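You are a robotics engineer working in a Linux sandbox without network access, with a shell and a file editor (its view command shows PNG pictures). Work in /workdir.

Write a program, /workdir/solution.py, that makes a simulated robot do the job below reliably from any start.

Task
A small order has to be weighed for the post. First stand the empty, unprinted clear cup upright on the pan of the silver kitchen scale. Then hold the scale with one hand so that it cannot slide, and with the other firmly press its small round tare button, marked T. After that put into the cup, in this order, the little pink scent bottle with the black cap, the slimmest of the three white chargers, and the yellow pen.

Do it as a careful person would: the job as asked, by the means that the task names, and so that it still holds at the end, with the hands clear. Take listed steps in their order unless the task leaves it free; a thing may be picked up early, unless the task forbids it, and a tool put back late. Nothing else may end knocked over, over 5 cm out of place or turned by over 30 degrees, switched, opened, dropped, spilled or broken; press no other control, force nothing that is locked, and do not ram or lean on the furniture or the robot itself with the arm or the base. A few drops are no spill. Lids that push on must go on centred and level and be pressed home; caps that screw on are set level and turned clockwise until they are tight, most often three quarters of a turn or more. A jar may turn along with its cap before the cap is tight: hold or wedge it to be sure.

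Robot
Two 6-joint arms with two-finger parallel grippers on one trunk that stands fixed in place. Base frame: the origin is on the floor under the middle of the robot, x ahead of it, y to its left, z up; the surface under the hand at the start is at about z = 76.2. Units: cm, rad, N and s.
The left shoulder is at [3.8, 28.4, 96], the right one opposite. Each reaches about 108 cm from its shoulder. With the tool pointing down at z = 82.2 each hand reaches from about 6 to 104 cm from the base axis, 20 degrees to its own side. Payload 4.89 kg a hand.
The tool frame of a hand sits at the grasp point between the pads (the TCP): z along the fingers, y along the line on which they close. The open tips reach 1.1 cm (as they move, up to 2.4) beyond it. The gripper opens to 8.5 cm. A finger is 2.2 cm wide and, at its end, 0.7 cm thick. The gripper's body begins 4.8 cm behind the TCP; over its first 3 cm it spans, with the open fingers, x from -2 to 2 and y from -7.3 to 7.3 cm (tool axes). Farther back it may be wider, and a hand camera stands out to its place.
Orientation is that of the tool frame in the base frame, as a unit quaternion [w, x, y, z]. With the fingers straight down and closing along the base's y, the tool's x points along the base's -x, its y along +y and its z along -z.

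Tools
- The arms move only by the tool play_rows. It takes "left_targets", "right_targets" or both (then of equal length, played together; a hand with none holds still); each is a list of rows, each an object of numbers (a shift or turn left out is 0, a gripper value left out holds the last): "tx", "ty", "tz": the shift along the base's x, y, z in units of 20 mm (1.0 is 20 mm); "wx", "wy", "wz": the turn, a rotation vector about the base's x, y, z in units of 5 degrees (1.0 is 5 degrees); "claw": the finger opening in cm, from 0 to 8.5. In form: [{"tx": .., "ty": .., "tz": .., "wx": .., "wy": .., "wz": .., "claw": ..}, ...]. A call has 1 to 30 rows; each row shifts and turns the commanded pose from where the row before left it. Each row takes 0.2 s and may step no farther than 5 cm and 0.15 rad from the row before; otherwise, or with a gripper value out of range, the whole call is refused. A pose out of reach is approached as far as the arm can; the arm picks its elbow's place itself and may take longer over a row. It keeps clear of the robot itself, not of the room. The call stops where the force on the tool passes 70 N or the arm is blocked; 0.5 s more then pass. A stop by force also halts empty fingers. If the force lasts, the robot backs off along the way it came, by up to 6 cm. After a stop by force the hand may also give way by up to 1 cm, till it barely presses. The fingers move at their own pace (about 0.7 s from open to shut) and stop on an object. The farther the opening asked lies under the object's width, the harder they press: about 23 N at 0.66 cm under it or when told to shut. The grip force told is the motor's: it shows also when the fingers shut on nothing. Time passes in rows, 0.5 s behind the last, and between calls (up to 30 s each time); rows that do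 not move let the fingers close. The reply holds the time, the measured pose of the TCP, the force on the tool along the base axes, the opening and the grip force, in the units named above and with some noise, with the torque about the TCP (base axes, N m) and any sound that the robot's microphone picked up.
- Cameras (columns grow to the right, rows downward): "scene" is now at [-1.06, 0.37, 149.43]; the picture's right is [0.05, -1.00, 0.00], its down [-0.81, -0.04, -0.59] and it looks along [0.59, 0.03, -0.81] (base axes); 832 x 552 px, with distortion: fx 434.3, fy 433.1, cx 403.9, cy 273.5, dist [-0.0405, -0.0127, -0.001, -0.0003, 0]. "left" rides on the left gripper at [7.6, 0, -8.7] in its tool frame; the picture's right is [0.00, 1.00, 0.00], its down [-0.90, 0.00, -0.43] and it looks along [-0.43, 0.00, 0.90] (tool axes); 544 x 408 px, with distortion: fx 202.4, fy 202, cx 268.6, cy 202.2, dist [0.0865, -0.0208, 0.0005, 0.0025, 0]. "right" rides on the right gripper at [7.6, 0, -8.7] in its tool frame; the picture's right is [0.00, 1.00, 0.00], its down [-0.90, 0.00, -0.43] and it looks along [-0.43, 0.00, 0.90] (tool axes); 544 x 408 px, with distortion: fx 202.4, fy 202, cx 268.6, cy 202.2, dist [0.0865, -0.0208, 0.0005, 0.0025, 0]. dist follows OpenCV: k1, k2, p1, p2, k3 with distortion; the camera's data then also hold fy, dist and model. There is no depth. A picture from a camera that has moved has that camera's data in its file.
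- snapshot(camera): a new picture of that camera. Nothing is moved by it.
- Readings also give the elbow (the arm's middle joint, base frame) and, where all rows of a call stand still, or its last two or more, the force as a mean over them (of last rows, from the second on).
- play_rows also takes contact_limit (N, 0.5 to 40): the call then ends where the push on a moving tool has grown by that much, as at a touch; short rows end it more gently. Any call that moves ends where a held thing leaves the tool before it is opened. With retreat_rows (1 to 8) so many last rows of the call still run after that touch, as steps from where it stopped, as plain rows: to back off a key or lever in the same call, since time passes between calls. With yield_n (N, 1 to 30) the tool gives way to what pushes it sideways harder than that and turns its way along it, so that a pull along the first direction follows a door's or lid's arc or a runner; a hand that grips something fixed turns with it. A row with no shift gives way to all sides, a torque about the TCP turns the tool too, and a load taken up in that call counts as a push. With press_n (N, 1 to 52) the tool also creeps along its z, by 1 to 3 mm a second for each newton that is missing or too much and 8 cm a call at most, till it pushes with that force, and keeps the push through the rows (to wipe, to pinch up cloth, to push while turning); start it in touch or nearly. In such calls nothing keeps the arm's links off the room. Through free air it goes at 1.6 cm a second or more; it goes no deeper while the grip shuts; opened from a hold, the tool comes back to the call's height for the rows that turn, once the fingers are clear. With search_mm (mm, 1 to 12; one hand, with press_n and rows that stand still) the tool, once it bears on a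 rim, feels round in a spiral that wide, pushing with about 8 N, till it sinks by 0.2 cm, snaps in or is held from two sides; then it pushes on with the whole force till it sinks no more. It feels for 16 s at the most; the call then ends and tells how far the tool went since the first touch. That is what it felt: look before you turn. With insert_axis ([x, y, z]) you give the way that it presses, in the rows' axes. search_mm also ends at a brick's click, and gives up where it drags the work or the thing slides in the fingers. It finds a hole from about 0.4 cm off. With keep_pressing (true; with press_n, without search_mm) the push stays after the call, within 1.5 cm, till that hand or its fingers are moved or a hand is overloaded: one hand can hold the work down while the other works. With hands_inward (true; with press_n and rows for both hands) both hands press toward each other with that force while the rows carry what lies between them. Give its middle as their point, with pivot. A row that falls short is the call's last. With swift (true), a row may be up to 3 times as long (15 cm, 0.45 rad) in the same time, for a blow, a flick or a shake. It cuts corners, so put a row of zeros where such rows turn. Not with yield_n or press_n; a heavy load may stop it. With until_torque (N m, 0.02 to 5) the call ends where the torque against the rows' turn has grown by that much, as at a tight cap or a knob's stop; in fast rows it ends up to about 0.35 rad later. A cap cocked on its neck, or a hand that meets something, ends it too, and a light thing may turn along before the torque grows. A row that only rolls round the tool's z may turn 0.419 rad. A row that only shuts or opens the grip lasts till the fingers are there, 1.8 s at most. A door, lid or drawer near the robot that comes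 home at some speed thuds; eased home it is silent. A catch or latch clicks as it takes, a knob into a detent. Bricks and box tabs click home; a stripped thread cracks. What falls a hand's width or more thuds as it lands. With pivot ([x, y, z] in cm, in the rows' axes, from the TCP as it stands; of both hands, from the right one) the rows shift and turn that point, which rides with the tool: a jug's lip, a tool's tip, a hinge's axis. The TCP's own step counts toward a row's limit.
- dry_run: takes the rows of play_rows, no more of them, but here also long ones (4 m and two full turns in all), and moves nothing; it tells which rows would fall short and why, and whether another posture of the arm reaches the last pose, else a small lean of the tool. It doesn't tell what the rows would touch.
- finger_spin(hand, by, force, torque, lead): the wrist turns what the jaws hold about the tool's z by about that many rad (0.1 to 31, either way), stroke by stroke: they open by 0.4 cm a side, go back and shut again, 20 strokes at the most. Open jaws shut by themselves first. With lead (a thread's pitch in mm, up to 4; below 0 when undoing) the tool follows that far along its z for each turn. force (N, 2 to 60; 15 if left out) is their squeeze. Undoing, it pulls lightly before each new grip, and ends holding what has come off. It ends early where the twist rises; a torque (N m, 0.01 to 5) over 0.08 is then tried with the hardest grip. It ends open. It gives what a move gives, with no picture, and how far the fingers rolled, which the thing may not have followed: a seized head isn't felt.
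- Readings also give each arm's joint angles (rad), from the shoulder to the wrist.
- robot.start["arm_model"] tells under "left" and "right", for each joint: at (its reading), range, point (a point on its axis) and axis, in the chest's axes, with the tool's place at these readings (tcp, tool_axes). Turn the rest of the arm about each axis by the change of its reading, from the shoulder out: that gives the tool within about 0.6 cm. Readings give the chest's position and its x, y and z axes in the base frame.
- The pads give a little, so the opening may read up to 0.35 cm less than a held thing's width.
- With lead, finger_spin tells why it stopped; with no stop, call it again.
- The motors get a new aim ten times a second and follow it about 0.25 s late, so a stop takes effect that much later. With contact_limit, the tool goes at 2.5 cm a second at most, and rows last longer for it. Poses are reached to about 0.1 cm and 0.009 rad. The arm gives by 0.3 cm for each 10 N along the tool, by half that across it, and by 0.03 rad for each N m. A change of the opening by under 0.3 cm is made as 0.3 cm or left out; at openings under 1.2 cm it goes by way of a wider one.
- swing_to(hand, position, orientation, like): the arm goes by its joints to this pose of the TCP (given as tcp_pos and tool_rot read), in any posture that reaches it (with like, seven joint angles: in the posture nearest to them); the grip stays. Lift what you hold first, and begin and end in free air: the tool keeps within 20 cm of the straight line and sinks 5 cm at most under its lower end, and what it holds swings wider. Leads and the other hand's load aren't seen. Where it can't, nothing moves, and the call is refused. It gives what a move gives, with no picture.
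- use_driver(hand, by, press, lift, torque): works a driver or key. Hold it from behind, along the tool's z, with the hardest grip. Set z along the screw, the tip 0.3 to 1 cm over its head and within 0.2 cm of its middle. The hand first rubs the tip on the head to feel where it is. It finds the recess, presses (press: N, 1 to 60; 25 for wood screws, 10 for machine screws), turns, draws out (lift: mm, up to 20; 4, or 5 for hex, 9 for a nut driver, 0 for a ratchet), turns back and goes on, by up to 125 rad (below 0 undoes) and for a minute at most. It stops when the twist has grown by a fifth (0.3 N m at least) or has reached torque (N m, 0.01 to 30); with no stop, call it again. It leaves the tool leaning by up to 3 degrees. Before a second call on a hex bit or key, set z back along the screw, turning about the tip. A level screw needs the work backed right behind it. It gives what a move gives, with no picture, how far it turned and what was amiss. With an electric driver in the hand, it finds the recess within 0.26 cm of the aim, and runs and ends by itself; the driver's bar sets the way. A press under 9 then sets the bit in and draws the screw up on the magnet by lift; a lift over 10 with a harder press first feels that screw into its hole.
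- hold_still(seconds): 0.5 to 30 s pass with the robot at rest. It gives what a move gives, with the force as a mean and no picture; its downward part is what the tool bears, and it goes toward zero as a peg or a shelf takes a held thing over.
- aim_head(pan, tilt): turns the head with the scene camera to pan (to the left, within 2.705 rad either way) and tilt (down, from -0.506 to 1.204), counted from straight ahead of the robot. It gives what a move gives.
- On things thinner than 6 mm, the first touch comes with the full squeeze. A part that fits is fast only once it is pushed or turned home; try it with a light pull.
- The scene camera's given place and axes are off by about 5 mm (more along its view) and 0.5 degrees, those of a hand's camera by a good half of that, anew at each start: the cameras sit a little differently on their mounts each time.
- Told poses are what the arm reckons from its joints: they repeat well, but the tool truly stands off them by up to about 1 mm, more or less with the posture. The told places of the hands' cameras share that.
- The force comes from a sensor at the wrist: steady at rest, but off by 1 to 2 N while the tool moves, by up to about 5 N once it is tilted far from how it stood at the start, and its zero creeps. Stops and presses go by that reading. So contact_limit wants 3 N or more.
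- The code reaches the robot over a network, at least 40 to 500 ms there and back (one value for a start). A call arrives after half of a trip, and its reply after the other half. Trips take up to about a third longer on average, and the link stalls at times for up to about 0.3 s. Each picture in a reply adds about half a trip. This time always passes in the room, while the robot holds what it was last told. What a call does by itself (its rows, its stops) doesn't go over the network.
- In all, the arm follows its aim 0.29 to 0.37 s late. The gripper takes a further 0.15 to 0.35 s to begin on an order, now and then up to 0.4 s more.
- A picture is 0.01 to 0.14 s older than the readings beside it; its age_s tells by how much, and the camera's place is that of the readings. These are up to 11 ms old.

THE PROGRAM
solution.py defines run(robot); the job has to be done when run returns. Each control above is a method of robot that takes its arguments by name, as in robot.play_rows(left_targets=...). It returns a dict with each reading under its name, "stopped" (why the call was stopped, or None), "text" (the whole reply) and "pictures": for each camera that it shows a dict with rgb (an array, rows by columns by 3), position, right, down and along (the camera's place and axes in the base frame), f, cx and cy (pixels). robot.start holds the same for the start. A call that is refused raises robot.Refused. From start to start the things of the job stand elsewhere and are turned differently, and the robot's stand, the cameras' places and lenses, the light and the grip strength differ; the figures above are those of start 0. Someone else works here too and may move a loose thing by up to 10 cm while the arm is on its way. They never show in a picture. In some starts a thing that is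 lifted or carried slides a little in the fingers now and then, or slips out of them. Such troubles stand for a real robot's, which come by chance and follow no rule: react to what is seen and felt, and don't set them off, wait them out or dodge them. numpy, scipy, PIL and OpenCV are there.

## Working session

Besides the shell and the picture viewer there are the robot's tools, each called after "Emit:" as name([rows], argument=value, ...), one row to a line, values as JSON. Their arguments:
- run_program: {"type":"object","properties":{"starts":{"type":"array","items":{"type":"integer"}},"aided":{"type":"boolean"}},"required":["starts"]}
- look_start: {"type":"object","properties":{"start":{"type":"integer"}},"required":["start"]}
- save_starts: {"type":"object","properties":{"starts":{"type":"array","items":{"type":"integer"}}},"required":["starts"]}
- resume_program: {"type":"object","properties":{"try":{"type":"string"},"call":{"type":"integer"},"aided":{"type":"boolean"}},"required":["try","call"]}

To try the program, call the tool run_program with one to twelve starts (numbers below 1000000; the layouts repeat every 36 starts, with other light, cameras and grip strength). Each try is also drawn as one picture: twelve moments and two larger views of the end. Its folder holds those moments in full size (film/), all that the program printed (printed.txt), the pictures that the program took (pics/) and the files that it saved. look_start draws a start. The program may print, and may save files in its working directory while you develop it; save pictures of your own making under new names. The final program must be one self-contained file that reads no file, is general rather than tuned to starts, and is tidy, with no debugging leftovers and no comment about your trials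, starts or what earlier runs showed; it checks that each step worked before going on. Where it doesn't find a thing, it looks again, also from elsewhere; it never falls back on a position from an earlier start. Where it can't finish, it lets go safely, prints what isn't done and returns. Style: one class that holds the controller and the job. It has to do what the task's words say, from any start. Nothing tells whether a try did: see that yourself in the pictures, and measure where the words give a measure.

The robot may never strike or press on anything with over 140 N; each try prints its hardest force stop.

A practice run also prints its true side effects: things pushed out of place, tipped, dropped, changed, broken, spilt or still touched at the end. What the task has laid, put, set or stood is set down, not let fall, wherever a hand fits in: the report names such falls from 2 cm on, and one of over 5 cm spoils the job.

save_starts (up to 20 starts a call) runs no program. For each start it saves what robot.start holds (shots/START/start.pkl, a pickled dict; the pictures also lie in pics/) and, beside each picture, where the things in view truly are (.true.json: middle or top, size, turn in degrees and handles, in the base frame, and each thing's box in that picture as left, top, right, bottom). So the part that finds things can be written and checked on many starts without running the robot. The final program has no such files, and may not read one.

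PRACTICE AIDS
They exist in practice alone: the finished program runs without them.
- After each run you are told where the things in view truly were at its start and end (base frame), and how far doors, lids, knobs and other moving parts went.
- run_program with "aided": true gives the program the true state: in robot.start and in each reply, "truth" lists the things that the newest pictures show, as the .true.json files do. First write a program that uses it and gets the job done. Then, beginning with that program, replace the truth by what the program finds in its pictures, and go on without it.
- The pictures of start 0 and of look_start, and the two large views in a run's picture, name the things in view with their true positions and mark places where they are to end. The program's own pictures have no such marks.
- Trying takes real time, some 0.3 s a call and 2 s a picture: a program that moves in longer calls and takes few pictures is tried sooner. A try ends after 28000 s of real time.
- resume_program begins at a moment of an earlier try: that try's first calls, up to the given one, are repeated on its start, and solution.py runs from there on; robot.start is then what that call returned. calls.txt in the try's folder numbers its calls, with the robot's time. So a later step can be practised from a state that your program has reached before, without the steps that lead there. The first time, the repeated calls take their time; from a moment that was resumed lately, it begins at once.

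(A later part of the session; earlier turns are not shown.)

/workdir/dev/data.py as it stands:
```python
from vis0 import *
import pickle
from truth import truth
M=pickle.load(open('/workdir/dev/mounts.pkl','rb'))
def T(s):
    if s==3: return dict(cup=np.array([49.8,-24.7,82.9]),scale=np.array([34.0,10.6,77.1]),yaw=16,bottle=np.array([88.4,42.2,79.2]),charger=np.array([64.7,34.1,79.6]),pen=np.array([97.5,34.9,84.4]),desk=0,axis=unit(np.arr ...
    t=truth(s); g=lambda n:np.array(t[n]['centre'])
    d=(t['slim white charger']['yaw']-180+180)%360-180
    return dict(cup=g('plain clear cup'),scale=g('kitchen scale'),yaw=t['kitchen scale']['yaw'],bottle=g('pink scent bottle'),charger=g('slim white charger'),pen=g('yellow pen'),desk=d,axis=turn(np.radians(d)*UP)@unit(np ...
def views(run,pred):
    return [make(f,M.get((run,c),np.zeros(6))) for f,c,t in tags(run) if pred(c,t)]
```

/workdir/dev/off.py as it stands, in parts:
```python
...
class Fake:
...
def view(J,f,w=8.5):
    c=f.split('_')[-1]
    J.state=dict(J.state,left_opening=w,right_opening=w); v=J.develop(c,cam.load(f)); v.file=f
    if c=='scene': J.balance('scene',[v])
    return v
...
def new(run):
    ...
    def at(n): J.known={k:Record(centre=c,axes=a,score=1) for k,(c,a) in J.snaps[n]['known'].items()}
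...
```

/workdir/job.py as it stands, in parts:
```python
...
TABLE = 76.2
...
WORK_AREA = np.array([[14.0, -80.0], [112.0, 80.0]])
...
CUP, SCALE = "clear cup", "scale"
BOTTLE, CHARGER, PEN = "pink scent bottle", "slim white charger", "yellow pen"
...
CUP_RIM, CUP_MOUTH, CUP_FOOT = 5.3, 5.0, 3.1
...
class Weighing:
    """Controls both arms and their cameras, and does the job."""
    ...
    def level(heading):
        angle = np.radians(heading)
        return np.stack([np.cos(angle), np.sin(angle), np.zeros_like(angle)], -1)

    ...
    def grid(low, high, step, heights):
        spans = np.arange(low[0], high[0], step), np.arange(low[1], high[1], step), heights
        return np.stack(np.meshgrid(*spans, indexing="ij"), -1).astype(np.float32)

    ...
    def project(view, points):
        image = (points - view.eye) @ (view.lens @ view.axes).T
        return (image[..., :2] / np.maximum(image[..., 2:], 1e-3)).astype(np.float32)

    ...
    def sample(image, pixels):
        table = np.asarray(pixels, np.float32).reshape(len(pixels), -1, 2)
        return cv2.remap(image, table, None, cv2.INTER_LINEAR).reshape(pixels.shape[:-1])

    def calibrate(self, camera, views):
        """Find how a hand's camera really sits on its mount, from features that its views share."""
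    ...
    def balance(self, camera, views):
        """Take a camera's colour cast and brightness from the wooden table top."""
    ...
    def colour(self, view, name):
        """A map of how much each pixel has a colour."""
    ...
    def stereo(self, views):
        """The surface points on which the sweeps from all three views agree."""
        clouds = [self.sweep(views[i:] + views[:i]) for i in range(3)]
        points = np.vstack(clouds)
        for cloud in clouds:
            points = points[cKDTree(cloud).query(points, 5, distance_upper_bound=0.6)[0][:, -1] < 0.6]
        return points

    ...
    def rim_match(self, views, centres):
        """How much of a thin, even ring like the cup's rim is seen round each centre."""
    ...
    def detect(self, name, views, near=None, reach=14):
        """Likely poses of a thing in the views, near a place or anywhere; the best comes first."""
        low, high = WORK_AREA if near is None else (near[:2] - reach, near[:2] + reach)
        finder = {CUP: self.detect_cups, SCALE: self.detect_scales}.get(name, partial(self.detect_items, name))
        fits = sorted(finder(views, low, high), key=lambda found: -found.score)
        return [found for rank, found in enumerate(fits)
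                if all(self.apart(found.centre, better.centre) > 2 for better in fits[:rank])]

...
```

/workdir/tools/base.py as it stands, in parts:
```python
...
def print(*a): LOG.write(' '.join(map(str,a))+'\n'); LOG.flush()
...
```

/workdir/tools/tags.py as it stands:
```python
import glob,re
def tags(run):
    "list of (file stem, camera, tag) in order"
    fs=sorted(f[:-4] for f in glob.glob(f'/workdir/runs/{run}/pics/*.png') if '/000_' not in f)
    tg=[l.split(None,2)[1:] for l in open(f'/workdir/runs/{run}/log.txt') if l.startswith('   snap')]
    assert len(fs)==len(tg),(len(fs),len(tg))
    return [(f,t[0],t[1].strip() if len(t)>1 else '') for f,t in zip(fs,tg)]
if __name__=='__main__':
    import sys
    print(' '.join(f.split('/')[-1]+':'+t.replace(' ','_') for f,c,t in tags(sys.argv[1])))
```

```bash
cd /workdir && grep -n -A45 "STEP put the pink" runs/020_start1079/log.txt | cut -c1-220 | head -90
```

```text
148:STEP put the pink scent bottle into the cup
149-go r [48.0 -52.0 112.0] [0.0 0.01 -1.0] e0.04 F [-0.4 0.8 0.0] w 8.51 t 248.2 
150-   snap scene logged/add/pick/overview 42
151-      TRUTH plain clear cup [41.4 -23.1 82.9] -> [39.6 6.8 84.7] -73.0 0
152-DETECT pink scent bottle 12 0.59 [88.48 42.3 79.44] [-0.02 -0.06 1.0] | 0.16 [86.55 41.68 80.64] [0.92 0.3 -0.25]
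153-go l [78.31 37.27 105.0] [0.37 0.0 -0.93] e0.09 F [-1.2 0.4 0.0] w 8.51 t 258.1 
154-   snap left logged/add/pick/seek/sight/look_round 43
155-go l [78.28 43.27 105.0] [0.39 0.0 -0.92] e0.10 F [-0.8 0.4 -0.2] w 8.51 t 260.5 
156-   snap left logged/add/pick/seek/sight/look_round 44
157-go l [73.3 40.25 105.0] [0.39 0.0 -0.92] e0.02 F [-0.4 0.9 -0.2] w 8.51 t 262.7 
158-   snap left logged/add/pick/seek/sight/look_round 45
159-DETECT pink scent bottle 3 0.66 [88.54 42.31 79.29] [-0.02 -0.04 1.0]
160-GRASP pink scent bottle 0.66 [88.54 42.31 79.29] [-0.02 -0.04 1.0] -> [88.44 43.03 84.64] z [0.03 -0.54 -0.84] y [1.0 0.02 0.02] w 2.5 cost 0.53
161-go l [88.25 42.58 105.0] [0.02 -0.53 -0.85] e0.15 F [-0.8 -0.4 0.7] w 4.4 t 277.0 
162-go l [88.25 42.58 96.63] [0.03 -0.54 -0.84] e0.00 F [-0.9 0.2 0.3] w 4.4 t 278.6 
163-go l [88.37 42.86 89.14] [0.03 -0.54 -0.84] e0.07 F [-1.1 -0.3 0.9] w 4.4 t 280.9 
164-   snap left logged/add/pick 46
165-HOVER 0.76 [88.45 42.29 79.3]
166-go l [88.29 42.89 88.14] [0.03 -0.54 -0.84] e0.09 F [-1.0 -0.2 0.7] w 4.4 t 283.2 
167-go l [88.35 43.02 84.64] [0.03 -0.54 -0.84] e0.05 F [-1.0 -0.1 0.4] w 4.4 t 285.8 
168-grip left 0 2.49 27.9 [-1.1, -0.2, 0.7]
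169-go l [88.24 42.89 88.68] [0.03 -0.54 -0.84] e0.12 F [-1.3 -0.3 0.4] w 2.49 t 289.8 
170-RELEASE [1.01 -0.58 -1.72] z [0.43 -0.25 -0.87] spot [1.3 -0.75] fall 2.82
171-go l [88.26 42.94 109.18] [0.03 -0.54 -0.84] e0.10 F [-0.6 0.3 -0.2] w 2.49 t 293.3 
172-go l [76.38 18.62 109.18] [0.03 -0.55 -0.84] e0.15 F [-1.0 0.4 0.5] w 2.49 t 296.4 
173-go l [40.51 6.29 102.88] [0.43 -0.25 -0.87] e0.08 F [-1.1 0.8 0.3] w 2.49 t 300.1 
174-go l [40.51 6.29 102.88] [0.43 -0.25 -0.87] e0.05 F [-0.8 0.9 -0.1] w 2.49 t 301.4 
175-   snap left logged/add/put_in_cup 47
176-TRACK clear cup 0.05 0.66 [39.55 6.85 91.47]
177-go l [40.56 6.27 102.88] [0.43 -0.25 -0.87] e0.03 F [-1.2 0.8 -0.1] w 2.49 t 303.6 
178-go l [40.56 6.27 89.76] [0.43 -0.25 -0.87] e0.08 F [-1.1 0.5 0.4] w 2.49 t 310.0 
179-grip left 3.29 3.11 0.0 [-0.6, 0.4, 1.7]
180-go l [40.53 6.25 95.86] [0.43 -0.25 -0.87] e0.05 F [-1.2 0.5 -0.6] w 3.11 t 314.3 
181-go l [40.51 6.27 105.0] [0.43 -0.25 -0.87] e0.09 F [-0.8 0.7 0.2] w 3.16 t 316.2 
182-go l [48.0 52.0 112.0] [0.0 -0.0 -1.0] e0.05 F [-0.4 0.5 0.1] w 8.48 t 319.9 
183-go r [30.37 -0.15 105.0] [0.02 0.03 -1.0] e0.12 F [0.1 0.3 0.1] w 8.51 t 324.3 
184-   snap right logged/add/has_arrived/inspect/look_round 48
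185-go r [35.21 -3.69 105.0] [0.03 0.03 -1.0] e0.15 F [-0.3 0.3 0.2] w 8.51 t 326.4 
186-   snap right logged/add/has_arrived/inspect/look_round 49
187-go r [29.84 -5.96 105.0] [0.03 0.03 -1.0] e0.12 F [0.4 0.2 -0.1] w 8.51 t 328.8 
188-   snap right logged/add/has_arrived/inspect/look_round 50
189-DETECT scale 3 0.78 [38.86 5.07 78.0] [0.88 -0.47 -0.0] | 0.43 [16.57 -3.23 78.0] [1.0 -0.01 0.0] | 0.31 [15.3 -7.56 78.0] [0.45 0.89 0.0]
190-DETECT clear cup 3 0.09 [32.6 -1.03 91.41]  | 0.08 [43.13 13.37 91.33]  | 0.08 [43.32 9.4 91.42] 
191-go r [48.0 -52.0 112.0] [0.0 0.01 -1.0] e0.10 F [0.1 0.9 0.0] w 8.51 t 337.0 
192-go l [37.77 1.47 105.0] [0.02 -0.02 -1.0] e0.12 F [-0.5 0.2 0.5] w 8.48 t 341.5 
193-   snap left logged/add/has_arrived/inspect/seek/sight/look_round 51
```

View /workdir/runs/020_start1079/film.png

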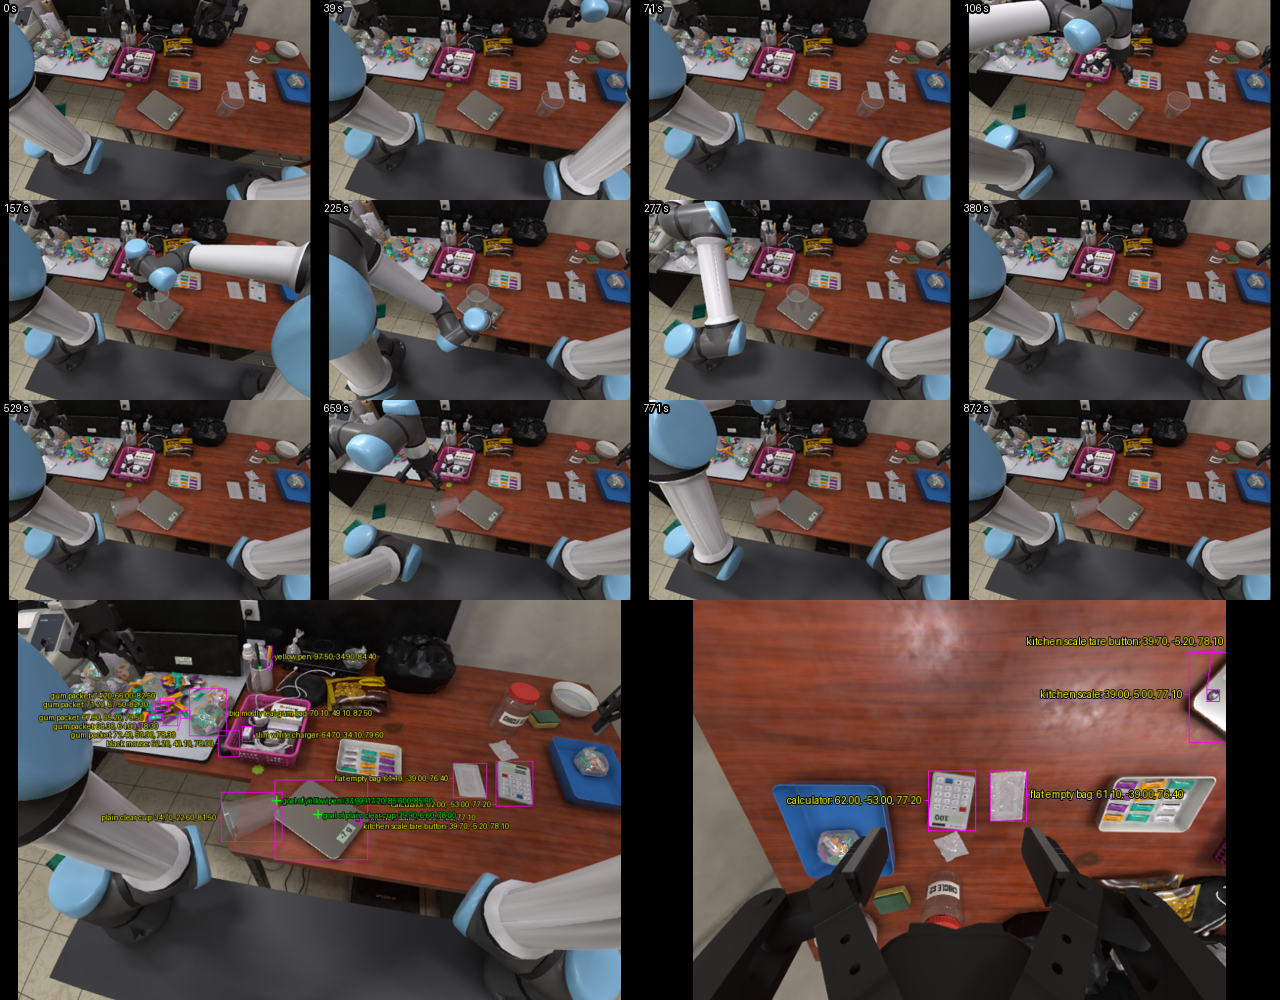

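```bash
cd /workdir && for r in runs/020_start10{69,70,71,72,73,74,76,77,78,79} runs/019_*; do grep -A14 "RELEASE" $r/log.txt | grep -A2 -m1 "^grip" | cut -c1-150; done
```

```text
grip left 3.31 3.32 0.0 [0.0, -0.3, 0.9]
go l [30.86 5.17 96.06] [0.43 -0.25 -0.87] e0.04 F [-0.2 -0.1 0.3] w 3.32 t 281.1 
go l [30.85 5.18 105.0] [0.43 -0.25 -0.87] e0.05 F [0.2 -0.1 0.8] w 3.32 t 283.2 
grip left 3.32 3.32 0.1 [0.9, 0.9, 2.1]
go l [40.84 7.87 96.14] [0.43 -0.26 -0.87] e0.12 F [1.5 1.1 0.5] w 3.32 t 231.4 
go l [40.79 7.91 105.0] [0.43 -0.26 -0.87] e0.09 F [1.9 0.8 0.2] w 3.32 t 233.0 
grip left 3.36 3.33 0.0 [-2.9, -0.6, -1.0]
go l [31.2 10.93 96.59] [0.43 -0.25 -0.87] e0.08 F [-2.6 -0.5 -1.5] w 3.33 t 233.0 
go l [31.16 10.97 105.0] [0.43 -0.25 -0.87] e0.05 F [-2.6 -0.5 -1.7] w 3.33 t 234.4 
grip left 3.32 3.31 0.1 [-0.6, 0.8, 1.7]
go l [31.88 -0.13 96.31] [0.43 -0.25 -0.87] e0.09 F [0.3 0.3 0.2] w 3.31 t 237.1 
go l [31.82 -0.07 105.0] [0.43 -0.25 -0.87] e0.08 F [0.6 0.6 0.6] w 3.31 t 238.6 
grip left 3.32 3.31 0.0 [-1.0, 0.1, -0.2]
go l [39.13 9.97 96.06] [0.43 -0.25 -0.86] e0.10 F [-0.6 0.2 -1.6] w 3.31 t 234.6 
go l [39.05 10.02 105.0] [0.43 -0.25 -0.86] e0.08 F [-0.9 0.6 -1.1] w 3.31 t 236.2 
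grip left 3.35 3.33 0.1 [-0.2, -0.5, -0.3]
go l [33.77 6.99 96.91] [0.43 -0.25 -0.87] e0.03 F [-0.4 -0.4 -1.1] w 3.33 t 238.3 
go l [33.78 7.0 105.0] [0.43 -0.25 -0.87] e0.04 F [-0.4 -0.7 -1.4] w 3.33 t 239.9 
grip left 3.32 3.33 0.1 [0.6, 0.8, -1.6]
go l [34.44 1.1 96.27] [0.44 -0.25 -0.86] e0.03 F [0.7 1.3 -1.6] w 3.33 t 324.9 
go l [34.43 1.08 105.0] [0.44 -0.25 -0.86] e0.03 F [0.5 1.1 -1.4] w 3.33 t 326.5 
grip left 3.33 3.33 0.1 [0.1, -0.4, 1.7]
go l [36.57 1.18 96.01] [0.43 -0.25 -0.86] e0.07 F [-0.3 0.2 0.5] w 3.33 t 229.4 
go l [36.53 1.18 105.0] [0.43 -0.25 -0.86] e0.02 F [0.4 -0.1 0.7] w 3.33 t 231.1 
grip left 3.35 3.33 0.2 [-1.3, -0.1, 0.1]
go l [33.68 2.6 96.48] [0.43 -0.26 -0.86] e0.05 F [-1.3 0.0 -0.4] w 3.33 t 218.6 
go l [33.68 2.58 105.0] [0.43 -0.26 -0.87] e0.06 F [-0.8 -0.3 -0.5] w 3.33 t 219.9 
grip left 3.29 3.11 0.0 [-0.6, 0.4, 1.7]
go l [40.53 6.25 95.86] [0.43 -0.25 -0.87] e0.05 F [-1.2 0.5 -0.6] w 3.11 t 314.3 
go l [40.51 6.27 105.0] [0.43 -0.25 -0.87] e0.09 F [-0.8 0.7 0.2] w 3.16 t 316.2 
grip left 3.37 3.23 0.0 [0.3, 0.0, 1.4]
go l [33.14 6.24 95.96] [0.44 -0.25 -0.87] e0.06 F [0.0 0.3 -1.0] w 3.37 t 237.5 
go l [33.14 6.26 105.0] [0.44 -0.25 -0.87] e0.07 F [-0.1 -0.3 -0.4] w 3.37 t 239.2 
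grip left 3.35 3.33 0.0 [-0.9, -0.3, -2.2]
go l [32.88 -5.91 95.92] [0.25 -0.43 -0.87] e0.10 F [-1.3 0.1 -2.6] w 3.35 t 219.7 
go l [32.84 -5.85 105.0] [0.25 -0.43 -0.87] e0.08 F [-1.2 0.2 -2.7] w 3.35 t 221.2 
grip left 3.32 3.32 0.0 [-0.3, -1.7, 1.3]
go l [38.2 6.75 96.22] [0.43 -0.25 -0.87] e0.05 F [-0.2 -1.8 0.6] w 3.32 t 298.1 
go l [38.22 6.73 105.0] [0.43 -0.25 -0.87] e0.05 F [0.2 -1.4 0.2] w 3.32 t 299.7 
grip left 3.32 2.96 0.1 [-0.2, -1.7, 0.4]
go l [39.18 -2.37 95.97] [0.43 -0.25 -0.87] e0.08 F [-0.4 -1.3 -1.8] w 3.37 t 473.6 
go l [39.17 -2.37 105.0] [0.43 -0.25 -0.87] e0.01 F [-0.6 -1.3 -2.3] w 3.37 t 476.0 
grip left 3.33 3.37 0.5 [-1.3, 1.3, 1.4]
go l [39.58 11.11 96.18] [0.43 -0.25 -0.87] e0.02 F [-1.1 1.2 0.2] w 3.37 t 253.4 
go l [39.59 11.12 105.0] [0.43 -0.25 -0.87] e0.02 F [-0.9 1.7 0.4] w 3.37 t 254.8 
grip left 3.35 3.31 0.0 [0.9, -2.2, 0.7]
go l [39.01 9.3 95.97] [0.43 -0.25 -0.87] e0.06 F [1.3 -2.8 -0.6] w 3.31 t 241.7 
go l [38.98 9.3 105.0] [0.43 -0.25 -0.87] e0.04 F [0.5 -2.3 -0.5] w 3.31 t 243.4 
grip left 3.36 3.32 0.0 [1.3, 1.0, 1.5]
go l [37.14 14.41 95.86] [0.44 -0.25 -0.86] e0.01 F [0.7 0.4 -0.8] w 3.36 t 318.6 
go l [37.14 14.42 105.0] [0.44 -0.25 -0.86] e0.10 F [0.8 0.9 -0.8] w 3.36 t 320.8 
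grip left 3.31 3.24 0.0 [1.0, 0.0, 1.1]
go l [30.57 -3.52 95.95] [0.25 -0.43 -0.87] e0.08 F [-0.1 -0.3 -0.4] w 3.32 t 258.2 
go l [30.56 -3.5 105.0] [0.25 -0.43 -0.87] e0.04 F [0.3 0.5 -1.5] w 3.32 t 259.8 
grip left 3.36 3.36 0.1 [-1.0, 1.4, -0.3]
go l [31.32 -0.37 96.26] [0.43 -0.25 -0.87] e0.11 F [-1.3 0.0 -1.0] w 3.36 t 230.5 
go l [31.29 -0.28 105.0] [0.43 -0.25 -0.87] e0.05 F [-1.2 0.5 -0.8] w 3.36 t 231.9 
grip left 3.36 3.31 0.0 [-0.3, -0.1, 0.0]
go l [31.43 -2.8 95.99] [0.25 -0.43 -0.87] e0.08 F [0.3 -0.4 -1.4] w 3.35 t 230.9 
go l [31.36 -2.76 105.0] [0.25 -0.43 -0.87] e0.07 F [-0.1 -0.4 -1.2] w 3.35 t 232.3 
grip left 3.32 3.19 0.0 [1.2, -0.1, 1.7]
go l [33.07 9.8 95.85] [0.43 -0.26 -0.87] e0.06 F [0.4 0.7 -0.7] w 3.32 t 269.8 
go l [33.03 9.81 105.0] [0.43 -0.25 -0.87] e0.03 F [0.0 -0.2 -1.1] w 3.32 t 271.9 
grip left 3.32 3.2 0.0 [1.8, -0.2, 0.9]
go l [34.65 1.9 95.84] [0.43 -0.25 -0.87] e0.04 F [0.7 -0.6 -0.1] w 3.36 t 251.3 
go l [34.65 1.88 105.0] [0.43 -0.25 -0.87] e0.02 F [1.1 -0.6 0.2] w 3.36 t 253.2 
```

```bash
cd /workdir && export OMP_NUM_THREADS=1 OPENBLAS_NUM_THREADS=1 && cat > dev/t20.py <<'E'
from off import *
import resource, faulthandler; faulthandler.enable()
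run='020_start1075'
J=Weighing(Fake(1075))
fs=sorted(f[:-4] for f in glob.glob(f'/workdir/runs/{run}/pics/*.png') if '/000_' not in f)
def mem(t): print(t, resource.getrusage(resource.RUSAGE_SELF).ru_maxrss//1024,'MB', flush=True)
mem('start')
for h,r in (('left',range(0,6)),('right',range(6,12))):
    V=[view(J,fs[i]) for i in r]; J.calibrate(h,V); J.balance(h,V); J.album+=V; print(J.mount[h]*[1,1,1,57,57,57])
mem('cal')
J.scene=view(J,fs[12])
V=[view(J,fs[i]) for i in (45,46,47)]
c=J.stereo(V); mem('stereo'); print(len(c))
F=J.detect(CHARGER,J.album); mem('album'); print([(f.score,f.centre) for f in F])
F=J.detect(CHARGER,V,F[0].centre); mem('det'); print([(f.score,f.centre) for f in F])
F=J.detect(CUP,J.album); mem('cup')
F=J.detect(SCALE,J.album); mem('scale')
F=J.detect(PEN,J.album); mem('pen')
E
cd dev && python t20.py
```

```text
start 93 MB
[-0.11  0.11 -0.4   0.23 -0.03  0.35]
[ 0.   -0.07 -0.12  0.58  0.2   0.02]
cal 173 MB
stereo 398 MB
85045
album 398 MB
[(np.float64(0.7745371063550314), array([60.56, 29.14, 79.8 ])), (np.float64(0.6735684148068343), array([92.06, 63.98, 83.87])), (np.float64(0.669498600671138), array([92.77, 65.88, 83.02]))]
det 398 MB
[(np.float64(0.8484485546747843), array([60.58, 29.08, 79.61])), (np.float64(0.3770554921328693), array([59.45, 19.59, 80.8 ]))]
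cup 398 MB
scale 398 MB
pen 398 MB
```

```bash
cd /workdir && grep -A400 "STEP put the slim" runs/020_start1097/log.txt | grep -v "snap\|^go . \[48.0" | cut -c1-200 | head -135
```

```text
STEP put the slim white charger into the cup
DETECT slim white charger 12 0.81 [71.71 20.84 80.02] [-0.71 -0.71 0.01] | 0.28 [102.89 -6.63 78.33] [-0.57 0.82 -0.0]
go l [64.79 17.81 105.0] [0.24 -0.07 -0.97] e0.09 F [-1.1 -0.7 -0.4] w 8.52 t 341.9 
go l [66.62 23.52 105.0] [0.24 -0.07 -0.97] e0.16 F [-0.8 -1.3 -0.6] w 8.52 t 344.8 
go l [60.95 22.2 105.0] [0.23 -0.07 -0.97] e0.10 F [-0.5 -1.4 -0.2] w 8.52 t 346.8 
DETECT slim white charger 3 0.71 [72.23 20.59 79.33] [-0.8 -0.54 0.27] | 0.50 [77.64 12.86 81.24] [-0.32 0.7 0.64]
go l [68.93 16.4 105.0] [0.24 -0.08 -0.97] e0.11 F [-1.3 -1.0 -0.5] w 8.52 t 358.7 
go l [68.93 16.4 96.2] [0.25 -0.08 -0.97] e0.03 F [-0.7 -1.3 0.1] w 8.52 t 360.3 
go l [70.77 22.11 96.2] [0.24 -0.08 -0.97] e0.05 F [-0.5 -1.4 -0.7] w 8.52 t 362.2 
go l [65.09 20.79 96.2] [0.25 -0.08 -0.97] e0.04 F [-0.2 -0.4 -0.7] w 8.52 t 364.1 
GRASP slim white charger 0.64 [72.14 20.67 79.47] [-0.78 -0.59 0.22] -> [71.41 20.81 81.0] z [0.42 -0.09 -0.9] y [-0.62 0.7 -0.36] w 2.6 cost 8.65
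go l [65.11 20.8 105.0] [0.25 -0.08 -0.97] e0.07 F [-1.2 -0.9 -1.1] w 8.52 t 371.0 
go l [71.41 20.81 105.0] [0.42 -0.08 -0.9] e0.14 F [-1.6 -1.1 -0.8] w 3.64 t 374.0 
go l [71.41 20.81 93.0] [0.42 -0.08 -0.9] e0.06 F [-1.6 -0.8 -0.8] w 3.64 t 375.9 
go l [71.41 20.81 85.5] [0.42 -0.08 -0.9] e0.09 F [-1.4 -0.7 -0.4] w 3.64 t 377.9 
HOVER 0.68 [72.02 20.79 79.64]
go l [71.3 20.94 84.5] [0.43 -0.08 -0.9] e0.21 F [-0.1 -3.6 2.8] w 3.6 t 379.9 
go l [71.3 20.94 80.3] [0.42 -0.08 -0.9] e4.30 F [-1.1 -1.0 -1.4] w 3.64 t 381.2 touch
go l [71.41 20.81 93.0] [0.42 -0.08 -0.9] e0.06 F [-1.5 -0.6 -1.6] w 3.64 t 383.4 
TROUBLE RuntimeError('something is in the way at the slim white charger')
go l [71.36 20.81 105.0] [0.42 -0.08 -0.9] e0.08 F [-1.8 -1.1 -1.6] w 3.64 t 386.6 
STEP put the slim white charger into the cup
      TRUTH slim white charger [71.1 20.4 79.6] -> [70.9 20.7 79.6] -136.0 0
go l [64.84 17.85 105.0] [0.24 -0.07 -0.97] e0.14 F [-0.9 -1.0 -0.2] w 8.47 t 394.5 
      TRUTH small white charger [77.0 13.9 80.5] -> [76.6 14.2 80.5] 124.0 0
      TRUTH long coiled cable [76.7 13.1 80.0] -> [76.2 13.3 80.0] -46.0 3
      TRUTH big white charger [78.3 22.9 81.2] -> [78.0 23.1 81.2] -105.0 0
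      TRUTH narrow coiled cable [71.6 11.5 78.4] -> [71.1 11.8 78.4] 134.0 0
      TRUTH flat white case [71.8 12.2 77.3] -> [71.4 12.5 77.3] -46.0 0
go l [66.67 23.56 105.0] [0.24 -0.08 -0.97] e0.09 F [-0.9 -1.7 0.1] w 8.47 t 397.3 
      TRUTH purple power bank [76.1 22.6 77.6] -> [75.9 22.9 77.6] -46.0 0
go l [60.99 22.23 105.0] [0.24 -0.08 -0.97] e0.09 F [-0.8 -1.0 -0.4] w 8.47 t 399.3 
DETECT slim white charger 3 0.69 [71.74 20.97 79.68] [-0.77 -0.64 0.03] | 0.17 [77.01 12.9 80.79] [-0.16 0.08 0.98]
go l [68.72 16.69 105.0] [0.24 -0.07 -0.97] e0.05 F [-0.9 -0.6 -0.4] w 8.47 t 411.0 
go l [68.72 16.69 96.2] [0.24 -0.08 -0.97] e0.06 F [-1.4 -0.9 -0.1] w 8.47 t 412.7 
      TRUTH magenta basket [78.7 17.0 79.9] -> [78.3 17.2 79.9] -46.0 0
go l [70.54 22.41 96.2] [0.24 -0.08 -0.97] e0.04 F [-0.4 -1.5 -0.4] w 8.47 t 414.5 
go l [64.87 21.07 96.2] [0.23 -0.07 -0.97] e0.06 F [-0.4 -1.2 0.1] w 8.47 t 416.4 
GRASP slim white charger 0.61 [71.64 21.01 79.76] [-0.74 -0.67 -0.01] -> [70.83 20.72 81.0] z [0.17 -0.19 -0.97] y [0.74 0.67 0.0] w 6.0 cost 3.12
go l [64.92 21.1 105.0] [0.23 -0.07 -0.97] e0.06 F [-0.9 -0.9 -0.8] w 8.47 t 422.2 
go l [70.83 20.72 105.0] [0.18 -0.2 -0.96] e0.07 F [-0.9 -1.1 -0.3] w 7.08 t 424.3 
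go l [70.83 20.72 93.0] [0.18 -0.2 -0.96] e0.03 F [-0.8 -1.3 0.0] w 7.08 t 426.4 
go l [70.83 20.72 85.5] [0.18 -0.2 -0.96] e0.03 F [-0.2 -1.4 0.4] w 7.08 t 428.6 
HOVER 0.47 [71.69 20.99 79.59]
go l [70.87 20.7 84.5] [0.18 -0.2 -0.96] e0.05 F [-0.6 -1.2 0.4] w 7.08 t 430.6 
go l [70.87 20.7 80.3] [0.18 -0.2 -0.96] e0.30 F [-0.7 -1.3 1.0] w 7.12 t 433.4 touch
go l [70.89 20.7 80.95] [0.18 -0.2 -0.96] e0.05 F [-0.2 -1.4 0.0] w 7.08 t 434.7 
grip left 0 6.04 31.6 [-0.4, -1.3, -0.1]
go l [70.92 20.71 84.93] [0.18 -0.19 -0.97] e0.07 F [0.1 -1.4 -0.6] w 6.04 t 438.3 
RELEASE [-1.65 1.0 2.08] z [0.3 -0.17 -0.94] spot [-1.3 0.75] fall 12.41
go l [70.86 20.71 89.45] [0.18 -0.19 -0.97] e0.01 F [-0.7 -1.3 -0.8] w 6.04 t 440.8 
go l [67.94 13.21 97.17] [0.17 -0.19 -0.97] e0.03 F [-0.3 -1.0 -0.8] w 6.04 t 442.6 
go l [71.01 -18.3 97.17] [0.3 -0.18 -0.94] e0.03 F [-1.0 -1.2 -0.6] w 6.04 t 445.8 
go l [71.01 -18.3 97.17] [0.3 -0.17 -0.94] e0.03 F [-0.9 -1.0 -0.5] w 6.04 t 446.9 
TRACK clear cup 0.23 0.48 [72.6 -19.52 91.56]
go l [70.95 -18.52 97.17] [0.3 -0.17 -0.94] e0.04 F [-0.8 -0.8 -0.3] w 6.04 t 448.8 
go l [70.95 -18.52 93.63] [0.3 -0.17 -0.94] e0.05 F [-0.8 -1.3 -0.6] w 6.04 t 451.3 
grip left 6.84 6.91 0.1 [-0.6, -1.0, -0.3]
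go l [70.96 -18.52 99.57] [0.3 -0.17 -0.94] e0.04 F [-1.2 -1.1 -0.5] w 6.91 t 455.1 
go l [70.96 -18.52 105.0] [0.3 -0.17 -0.94] e0.03 F [-1.1 -1.6 -1.1] w 6.91 t 456.6 
go r [67.66 -10.39 105.0] [0.32 0.13 -0.94] e0.10 F [0.4 0.4 0.3] w 8.52 t 465.2 
      TRUTH pink scent bottle [74.0 -20.2 81.4] -> [74.3 -20.6 81.4] -28.0 0
      TRUTH slim white charger [70.9 20.7 79.6] -> [72.1 -19.3 79.4] -125.0 0
go r [70.0 -15.92 105.0] [0.33 0.14 -0.93] e0.05 F [0.3 0.5 0.0] w 8.52 t 467.2 
go r [64.23 -15.11 105.0] [0.32 0.14 -0.94] e0.09 F [0.8 0.4 0.0] w 8.52 t 469.1 
DETECT scale 3 0.86 [73.33 -17.89 78.0] [-0.78 0.63 0.0] | 0.53 [100.86 -9.68 78.0] [-0.7 -0.72 -0.0] | 0.51 [68.96 -23.24 78.0] [-0.77 0.63 0.0]
DETECT clear cup 3 0.63 [72.64 -19.29 91.52]  | 0.15 [80.18 -13.71 91.33]  | 0.11 [75.23 -14.39 91.45] 
DISPLAY max 0.56 width 3.8 diff True
DETECT slim white charger 3 0.14 [72.69 -6.95 77.82] [-0.75 -0.66 0.0] | 0.12 [85.85 -9.76 85.15] [-0.52 0.85 -0.0] | 0.06 [87.31 -5.83 84.93] [-0.09 0.0 1.0]
STEP put the yellow pen into the cup
DETECT yellow pen 12 0.65 [94.92 43.81 89.82] [0.19 -0.11 0.98] | 0.43 [110.55 16.67 88.71] [-0.69 0.36 0.63] | 0.34 [109.73 21.45 84.95] [-0.73 0.62 -0.29]
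go l [90.56 38.72 105.0] [0.44 0.01 -0.9] e0.10 F [-2.1 -0.3 -1.1] w 8.52 t 488.0 
go l [90.44 44.72 105.0] [0.44 0.01 -0.9] e0.08 F [-2.0 -1.1 -0.9] w 8.52 t 489.9 
go l [85.5 41.62 105.0] [0.45 0.01 -0.89] e0.06 F [-1.3 -1.1 -1.2] w 8.52 t 491.8 
DETECT yellow pen 3 0.81 [95.04 43.81 89.58] [0.22 -0.04 0.97]
GRASP yellow pen 0.81 [95.04 43.81 89.58] [0.22 -0.04 0.97] -> [94.39 44.69 90.82] z [0.37 -0.52 -0.77] y [-0.7 -0.7 0.13] w 1.1 cost 0.91
go l [97.05 44.22 105.0] [0.38 -0.52 -0.76] e0.06 F [-0.9 -1.5 -0.5] w 3.0 t 504.3 
go l [97.05 44.22 102.51] [0.39 -0.52 -0.76] e1.20 F [-1.2 -0.9 -0.3] w 3.0 t 505.6 
go l [95.39 44.52 95.2] [0.39 -0.51 -0.76] e7.73 F [-1.2 -1.0 0.0] w 3.0 t 506.9 stopped in row 3 (left hand): the arm was blocked (forearm on something outside); the commanded pose is now the measure
go l [97.05 44.22 102.51] [0.39 -0.52 -0.76] e0.06 F [-1.6 -1.6 -0.1] w 3.0 t 508.2 
TROUBLE RuntimeError('the left hand did not get where it was sent')
go l [97.09 44.28 105.0] [0.39 -0.52 -0.76] e0.07 F [-0.8 -0.9 -0.9] w 3.0 t 510.6 
STEP put the yellow pen into the cup
go l [90.47 38.72 105.0] [0.44 0.02 -0.9] e0.08 F [-2.0 -0.8 -1.4] w 8.52 t 520.2 
go l [90.34 44.72 105.0] [0.45 0.0 -0.89] e0.07 F [-1.9 -1.6 -0.5] w 8.52 t 522.2 
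      TRUTH black video cable [91.8 46.0 78.2] -> [92.8 47.6 78.3] None None
go l [85.41 41.61 105.0] [0.44 0.01 -0.9] e0.08 F [-1.8 -0.9 -0.9] w 8.52 t 524.4 
DETECT yellow pen 3 0.84 [94.95 43.81 89.67] [0.21 -0.04 0.98]
GRASP yellow pen 0.84 [94.95 43.81 89.67] [0.21 -0.04 0.98] -> [94.32 44.7 90.9] z [0.37 -0.53 -0.76] y [-0.72 -0.69 0.13] w 1.1 cost 0.9
go l [96.9 44.21 105.0] [0.37 -0.54 -0.76] e0.11 F [-1.3 -1.5 -0.2] w 3.0 t 536.8 
go l [96.9 44.21 102.61] [0.37 -0.53 -0.76] e0.09 F [-1.0 -0.9 0.1] w 3.0 t 538.2 
go l [95.28 44.52 95.29] [0.37 -0.53 -0.76] e0.05 F [-1.3 -1.3 0.0] w 3.0 t 540.5 
HOVER 0.35 [94.82 43.8 89.76]
go l [94.94 44.55 94.32] [0.37 -0.53 -0.77] e0.04 F [-1.5 -1.7 0.6] w 3.0 t 542.5 
go l [94.19 44.7 90.9] [0.37 -0.53 -0.77] e0.04 F [-1.1 -1.1 0.5] w 3.0 t 544.9 
grip left 0 1.08 32.2 [-0.9, -1.2, 0.4]
go l [96.97 44.14 103.63] [0.37 -0.53 -0.77] e0.06 F [-1.1 -1.4 -0.4] w 1.08 t 549.8 
RELEASE [1.05 0.83 1.21] z [-0.0 -0.64 -0.77] spot [1.05 1.82] fall 0.0
go l [96.97 44.18 115.24] [0.37 -0.53 -0.77] e0.10 F [-1.3 -1.6 -0.8] w 1.08 t 552.7 
go l [73.33 30.86 115.24] [0.37 -0.53 -0.77] e0.13 F [-0.6 -0.7 -0.3] w 1.08 t 555.8 
go l [73.69 -18.45 108.68] [0.0 -0.65 -0.76] e0.15 F [1.0 -1.2 1.3] w 1.08 t 560.5 
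go l [73.69 -18.45 108.68] [0.0 -0.64 -0.77] e0.13 F [0.7 -1.3 0.9] w 1.08 t 561.6 
TRACK clear cup 12.25 0.23 [61.26 -23.82 91.52]
go l [65.02 -20.66 108.72] [0.0 -0.64 -0.77] e0.03 F [0.9 -1.3 0.4] w 1.08 t 564.5 
go l [62.31 -22.99 108.72] [0.0 -0.64 -0.77] e0.08 F [1.1 -1.4 1.1] w 1.08 t 566.1 
go l [62.31 -22.99 108.68] [-0.0 -0.65 -0.76] e0.05 F [0.9 -1.3 0.7] w 1.08 t 567.3 
TRACK clear cup 10.35 0.28 [51.38 -26.92 91.52]
go l [57.39 -24.55 108.68] [-0.0 -0.64 -0.77] e0.05 F [0.9 -1.4 1.1] w 1.08 t 569.8 
go l [52.43 -26.09 108.68] [-0.0 -0.64 -0.76] e0.07 F [0.8 -1.4 0.9] w 1.08 t 571.2 
go l [52.43 -26.09 108.68] [0.0 -0.64 -0.76] e0.05 F [0.8 -1.5 0.7] w 1.08 t 572.4 
      TRUTH yellow pen [93.8 44.1 84.4] -> [52.5 -26.3 102.1] -88.0 10
TRACK clear cup 14.05 0.25 [39.37 -34.22 91.52]
go l [46.44 -29.76 108.68] [0.0 -0.64 -0.77] e0.02 F [0.9 -1.4 0.8] w 1.08 t 575.5 
go l [40.42 -33.39 108.68] [-0.0 -0.64 -0.76] e0.07 F [1.2 -1.2 1.2] w 1.08 t 577.1 
go l [40.42 -33.39 108.68] [-0.0 -0.64 -0.76] e0.07 F [1.0 -1.4 0.7] w 1.08 t 578.4 
      TRUTH yellow pen [52.5 -26.3 102.1] -> [40.6 -33.6 102.1] -88.0 10
TRACK clear cup 10.5 0.28 [31.05 -40.63 91.52]
go l [32.1 -39.79 108.68] [0.0 -0.64 -0.77] e0.01 F [0.7 -1.1 1.1] w 1.08 t 580.7 
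go l [32.1 -39.79 92.53] [0.0 -0.64 -0.77] e0.03 F [0.4 -1.7 1.4] w 1.08 t 588.2 
grip left 1.88 1.88 0.0 [0.2, -1.7, 1.5]
go l [32.07 -39.78 101.45] [0.0 -0.64 -0.77] e0.02 F [0.2 -1.7 0.5] w 1.88 t 592.4 
go l [32.09 -39.79 105.0] [0.0 -0.64 -0.77] e0.05 F [0.8 -1.3 0.5] w 1.88 t 593.9 
go r [67.68 -10.4 105.0] [0.32 0.14 -0.94] e0.07 F [0.2 0.2 -0.4] w 8.52 t 603.5 
      TRUTH yellow pen [40.6 -33.6 102.1] -> [32.4 -35.0 0.5] -1.0 90
go r [70.02 -15.93 105.0] [0.32 0.14 -0.94] e0.06 F [0.5 0.3 -0.1] w 8.52 t 605.4 
go r [64.25 -15.12 105.0] [0.32 0.13 -0.94] e0.10 F [0.3 -0.3 0.2] w 8.52 t 607.4 
DETECT scale 3 0.85 [73.3 -17.87 78.0] [-0.78 0.63 0.0] | 0.52 [100.81 -9.71 78.0] [-0.69 -0.72 -0.0] | 0.50 [68.28 -24.0 78.0] [-0.77 0.64 0.0]
DETECT clear cup 3 0.63 [72.55 -19.32 91.59]  | 0.15 [80.24 -13.75 91.29]  | 0.12 [75.16 -15.56 89.66] 
DISPLAY max 0.66 width 3.7 diff False
TROUBLE RuntimeError('the yellow pen is not in the cup')
STEP put the yellow pen into the cup
go r [67.66 -10.39 105.0] [0.32 0.13 -0.94] e0.07 F [-0.2 -0.2 -0.4] w 8.52 t 620.2 
go r [70.0 -15.91 105.0] [0.32 0.13 -0.94] e0.06 F [-0.4 -0.3 0.0] w 8.52 t 622.1 
go r [64.23 -15.1 105.0] [0.32 0.14 -0.94] e0.07 F [-0.1 0.6 -0.4] w 8.52 t 624.1 
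DETECT scale 3 0.86 [73.31 -17.9 78.0] [-0.78 0.63 0.0] | 0.53 [100.85 -9.73 78.0] [-0.7 -0.71 -0.0] | 0.51 [68.99 -23.21 78.0] [-0.77 0.64 0.0]
```

```bash
cd /workdir && export OMP_NUM_THREADS=1 OPENBLAS_NUM_THREADS=1 && cat > dev/t21.py <<'E'
from off import *
ims=[]
for run in ('020_start1097','019_start1058','019_start1066'):
    J=new(run); I=J.idx('put_in_cup')
    for n in {'020_start1097':I[1:4],'019_start1058':I[-1:],'019_start1066':I[:2]}[run]:
        v=J.v(n); J.at(n); im=v.rgb[...,::-1].copy(); im[v.usable<.5]//=2
        ring=J.project(v,J.known[CUP].centre+CUP_RIM*J.level(np.arange(0,360,15)))
        for p in ring: cv2.circle(im,(int(p[0]),int(p[1])),1,(0,255,0),-1)
        print(run,n,J.rim_match([v],J.known[CUP].centre[None]))
        ims.append(im)
cv2.imwrite('/tmp/c.png',np.vstack([np.hstack(ims[:3]),np.hstack(ims[3:6])]))
E
cd dev && python t21.py
```

```text
020_start1097 67 [0.24]
020_start1097 80 [0.09]
020_start1097 81 [0.04]
019_start1058 65 [0.16]
019_start1066 40 [0.28]
019_start1066 60 [0.35]
```

View /tmp/c.png

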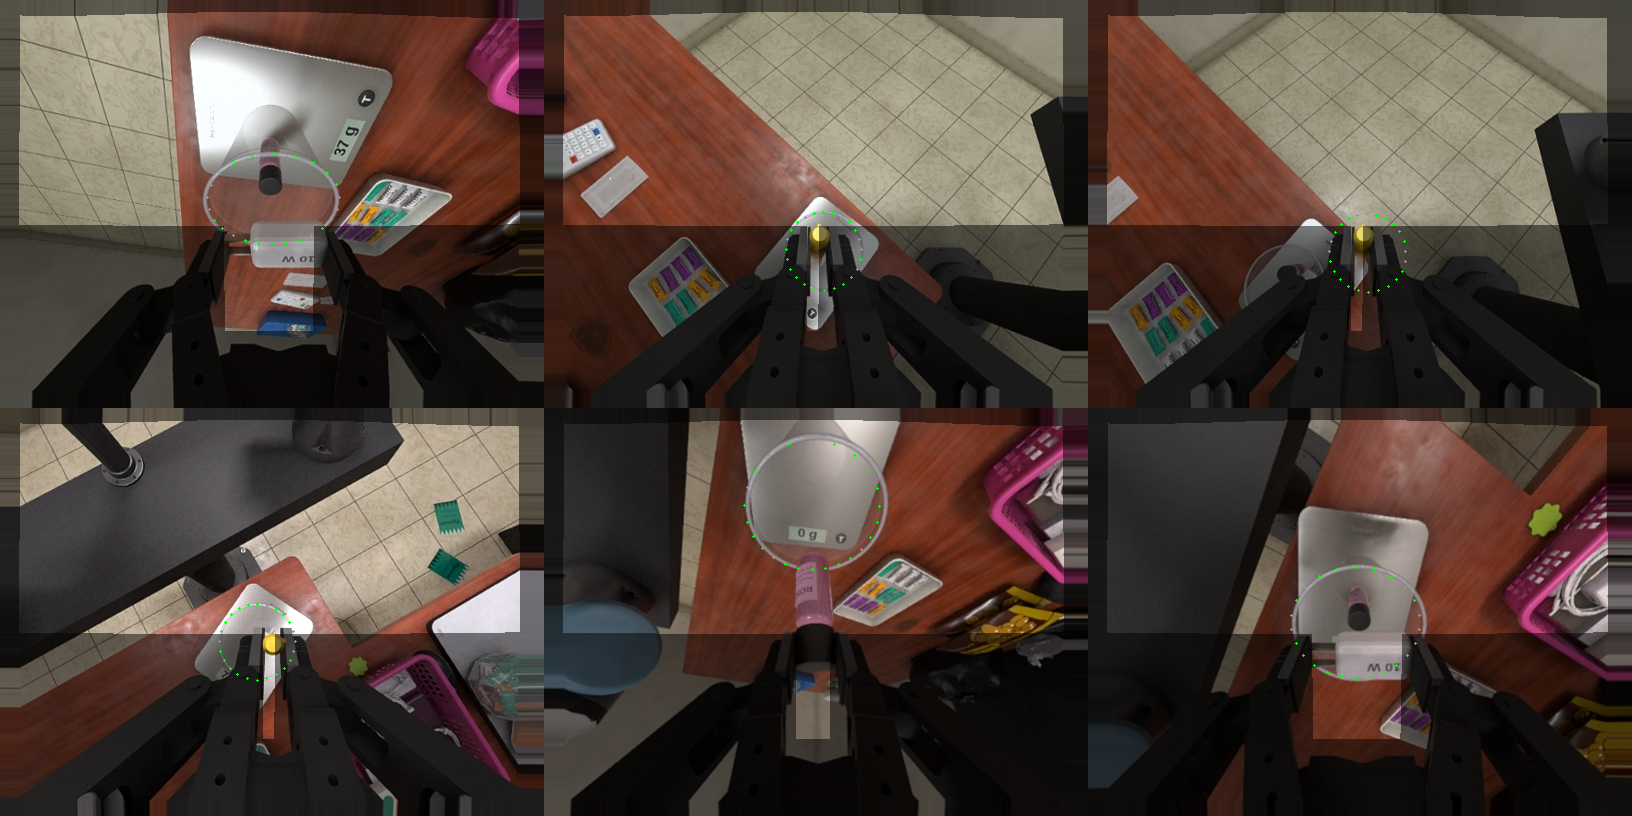

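```bash
cd /workdir && export OMP_NUM_THREADS=1 OPENBLAS_NUM_THREADS=1 && for r in runs/019_* runs/020_*; do echo $(basename $r) $(grep "TRACK scale" $r/log.txt | awk '{printf "%s/%s ",$3,$4}') ; done; cat > dev/t22.py <<'E'
from off import *
ims=[]
for run in ('020_start1097','020_start1069','020_start1077','019_start1058'):
    J=new(run); A=[J.v(n) for n in range(13)]; I=J.idx('pick','look_round'); I=I[-3:] if '1097' not in run else [n for n in I if 70<n<76][:3]
    V=A+[J.v(n) for n in I]
    row=[]
    for z in (TABLE+17,TABLE+22):
        cells=J.grid(WORK_AREA[0],WORK_AREA[1]+[10,0],1.0,[z])[:,:,0]; seen=dark=0
        for v in V:
            px=J.project(v,cells); sh=J.sample(v.usable,px); seen=seen+sh; dark=dark+sh*J.sample(J.colour(v,'dark'),px)
        m=dark/(seen+0.3)
        im=cv2.applyColorMap((m*255).astype(np.uint8),cv2.COLORMAP_TURBO); im[m>0.8]=255; im[seen<.5]=0
        J.at(len(J.snaps)-1)
        for p in [s['known'][k][0] for s in J.snaps for k in (PEN,BOTTLE) if k in s['known']]:
            cv2.circle(im,(int(p[1]+80),int(p[0]-14)),1,(255,0,255),-1)
        row.append(cv2.resize(im[::-1,::-1],None,fx=3,fy=3,interpolation=0))
    ims.append(np.hstack(row))
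cv2.imwrite('/tmp/c.png',np.vstack(ims))
E
cd dev && python t22.py
```

```text
019_start1049 0.25/0.82 0.1/0.86 0.35/0.85
019_start1056 0.18/0.72 0.04/0.69 0.15/0.69
019_start1058 0.25/0.76 0.22/0.84 0.43/0.84
019_start1059 0.53/0.75 18.03/0.71 18.03/0.7 18.0/0.71 0.36/0.65 0.5/0.73
019_start1060 0.27/0.74 0.15/0.82 0.4/0.74
019_start1062 0.19/0.89 0.46/0.85 0.46/0.8
019_start1063 0.08/0.71 0.11/0.72 0.29/0.77
019_start1064 0.05/0.82 0.17/0.84 0.21/0.77
019_start1065 0.24/0.77 0.18/0.68 0.27/0.84
019_start1066 0.1/0.8 0.11/0.82 0.35/0.72
019_start1067 0.32/0.71 0.31/0.68 0.38/0.73
019_start1068 0.21/0.69 0.24/0.63 0.35/0.75
020_start1069 0.35/0.71 0.1/0.76 0.12/0.72
020_start1070 0.1/0.82 0.12/0.78 0.14/0.83
020_start1071 0.32/0.69 0.19/0.77 0.36/0.74
020_start1072 0.13/0.78 0.05/0.76 0.22/0.84
020_start1073 0.1/0.8 0.17/0.74 0.17/0.86
020_start1074 0.12/0.88 0.09/0.74 0.07/0.75
020_start1075 0.15/0.73 0.25/0.87 0.4/0.83
020_start1076 0.1/0.66 0.2/0.66 0.34/0.72
020_start1077 0.42/0.59 0.25/0.67 0.42/0.58
020_start1078 0.09/0.84 0.21/0.87 0.35/0.87
020_start1079 0.25/0.85 0.29/0.85 0.29/0.76
020_start1097 0.15/0.71 0.25/0.63 0.18/0.79
```

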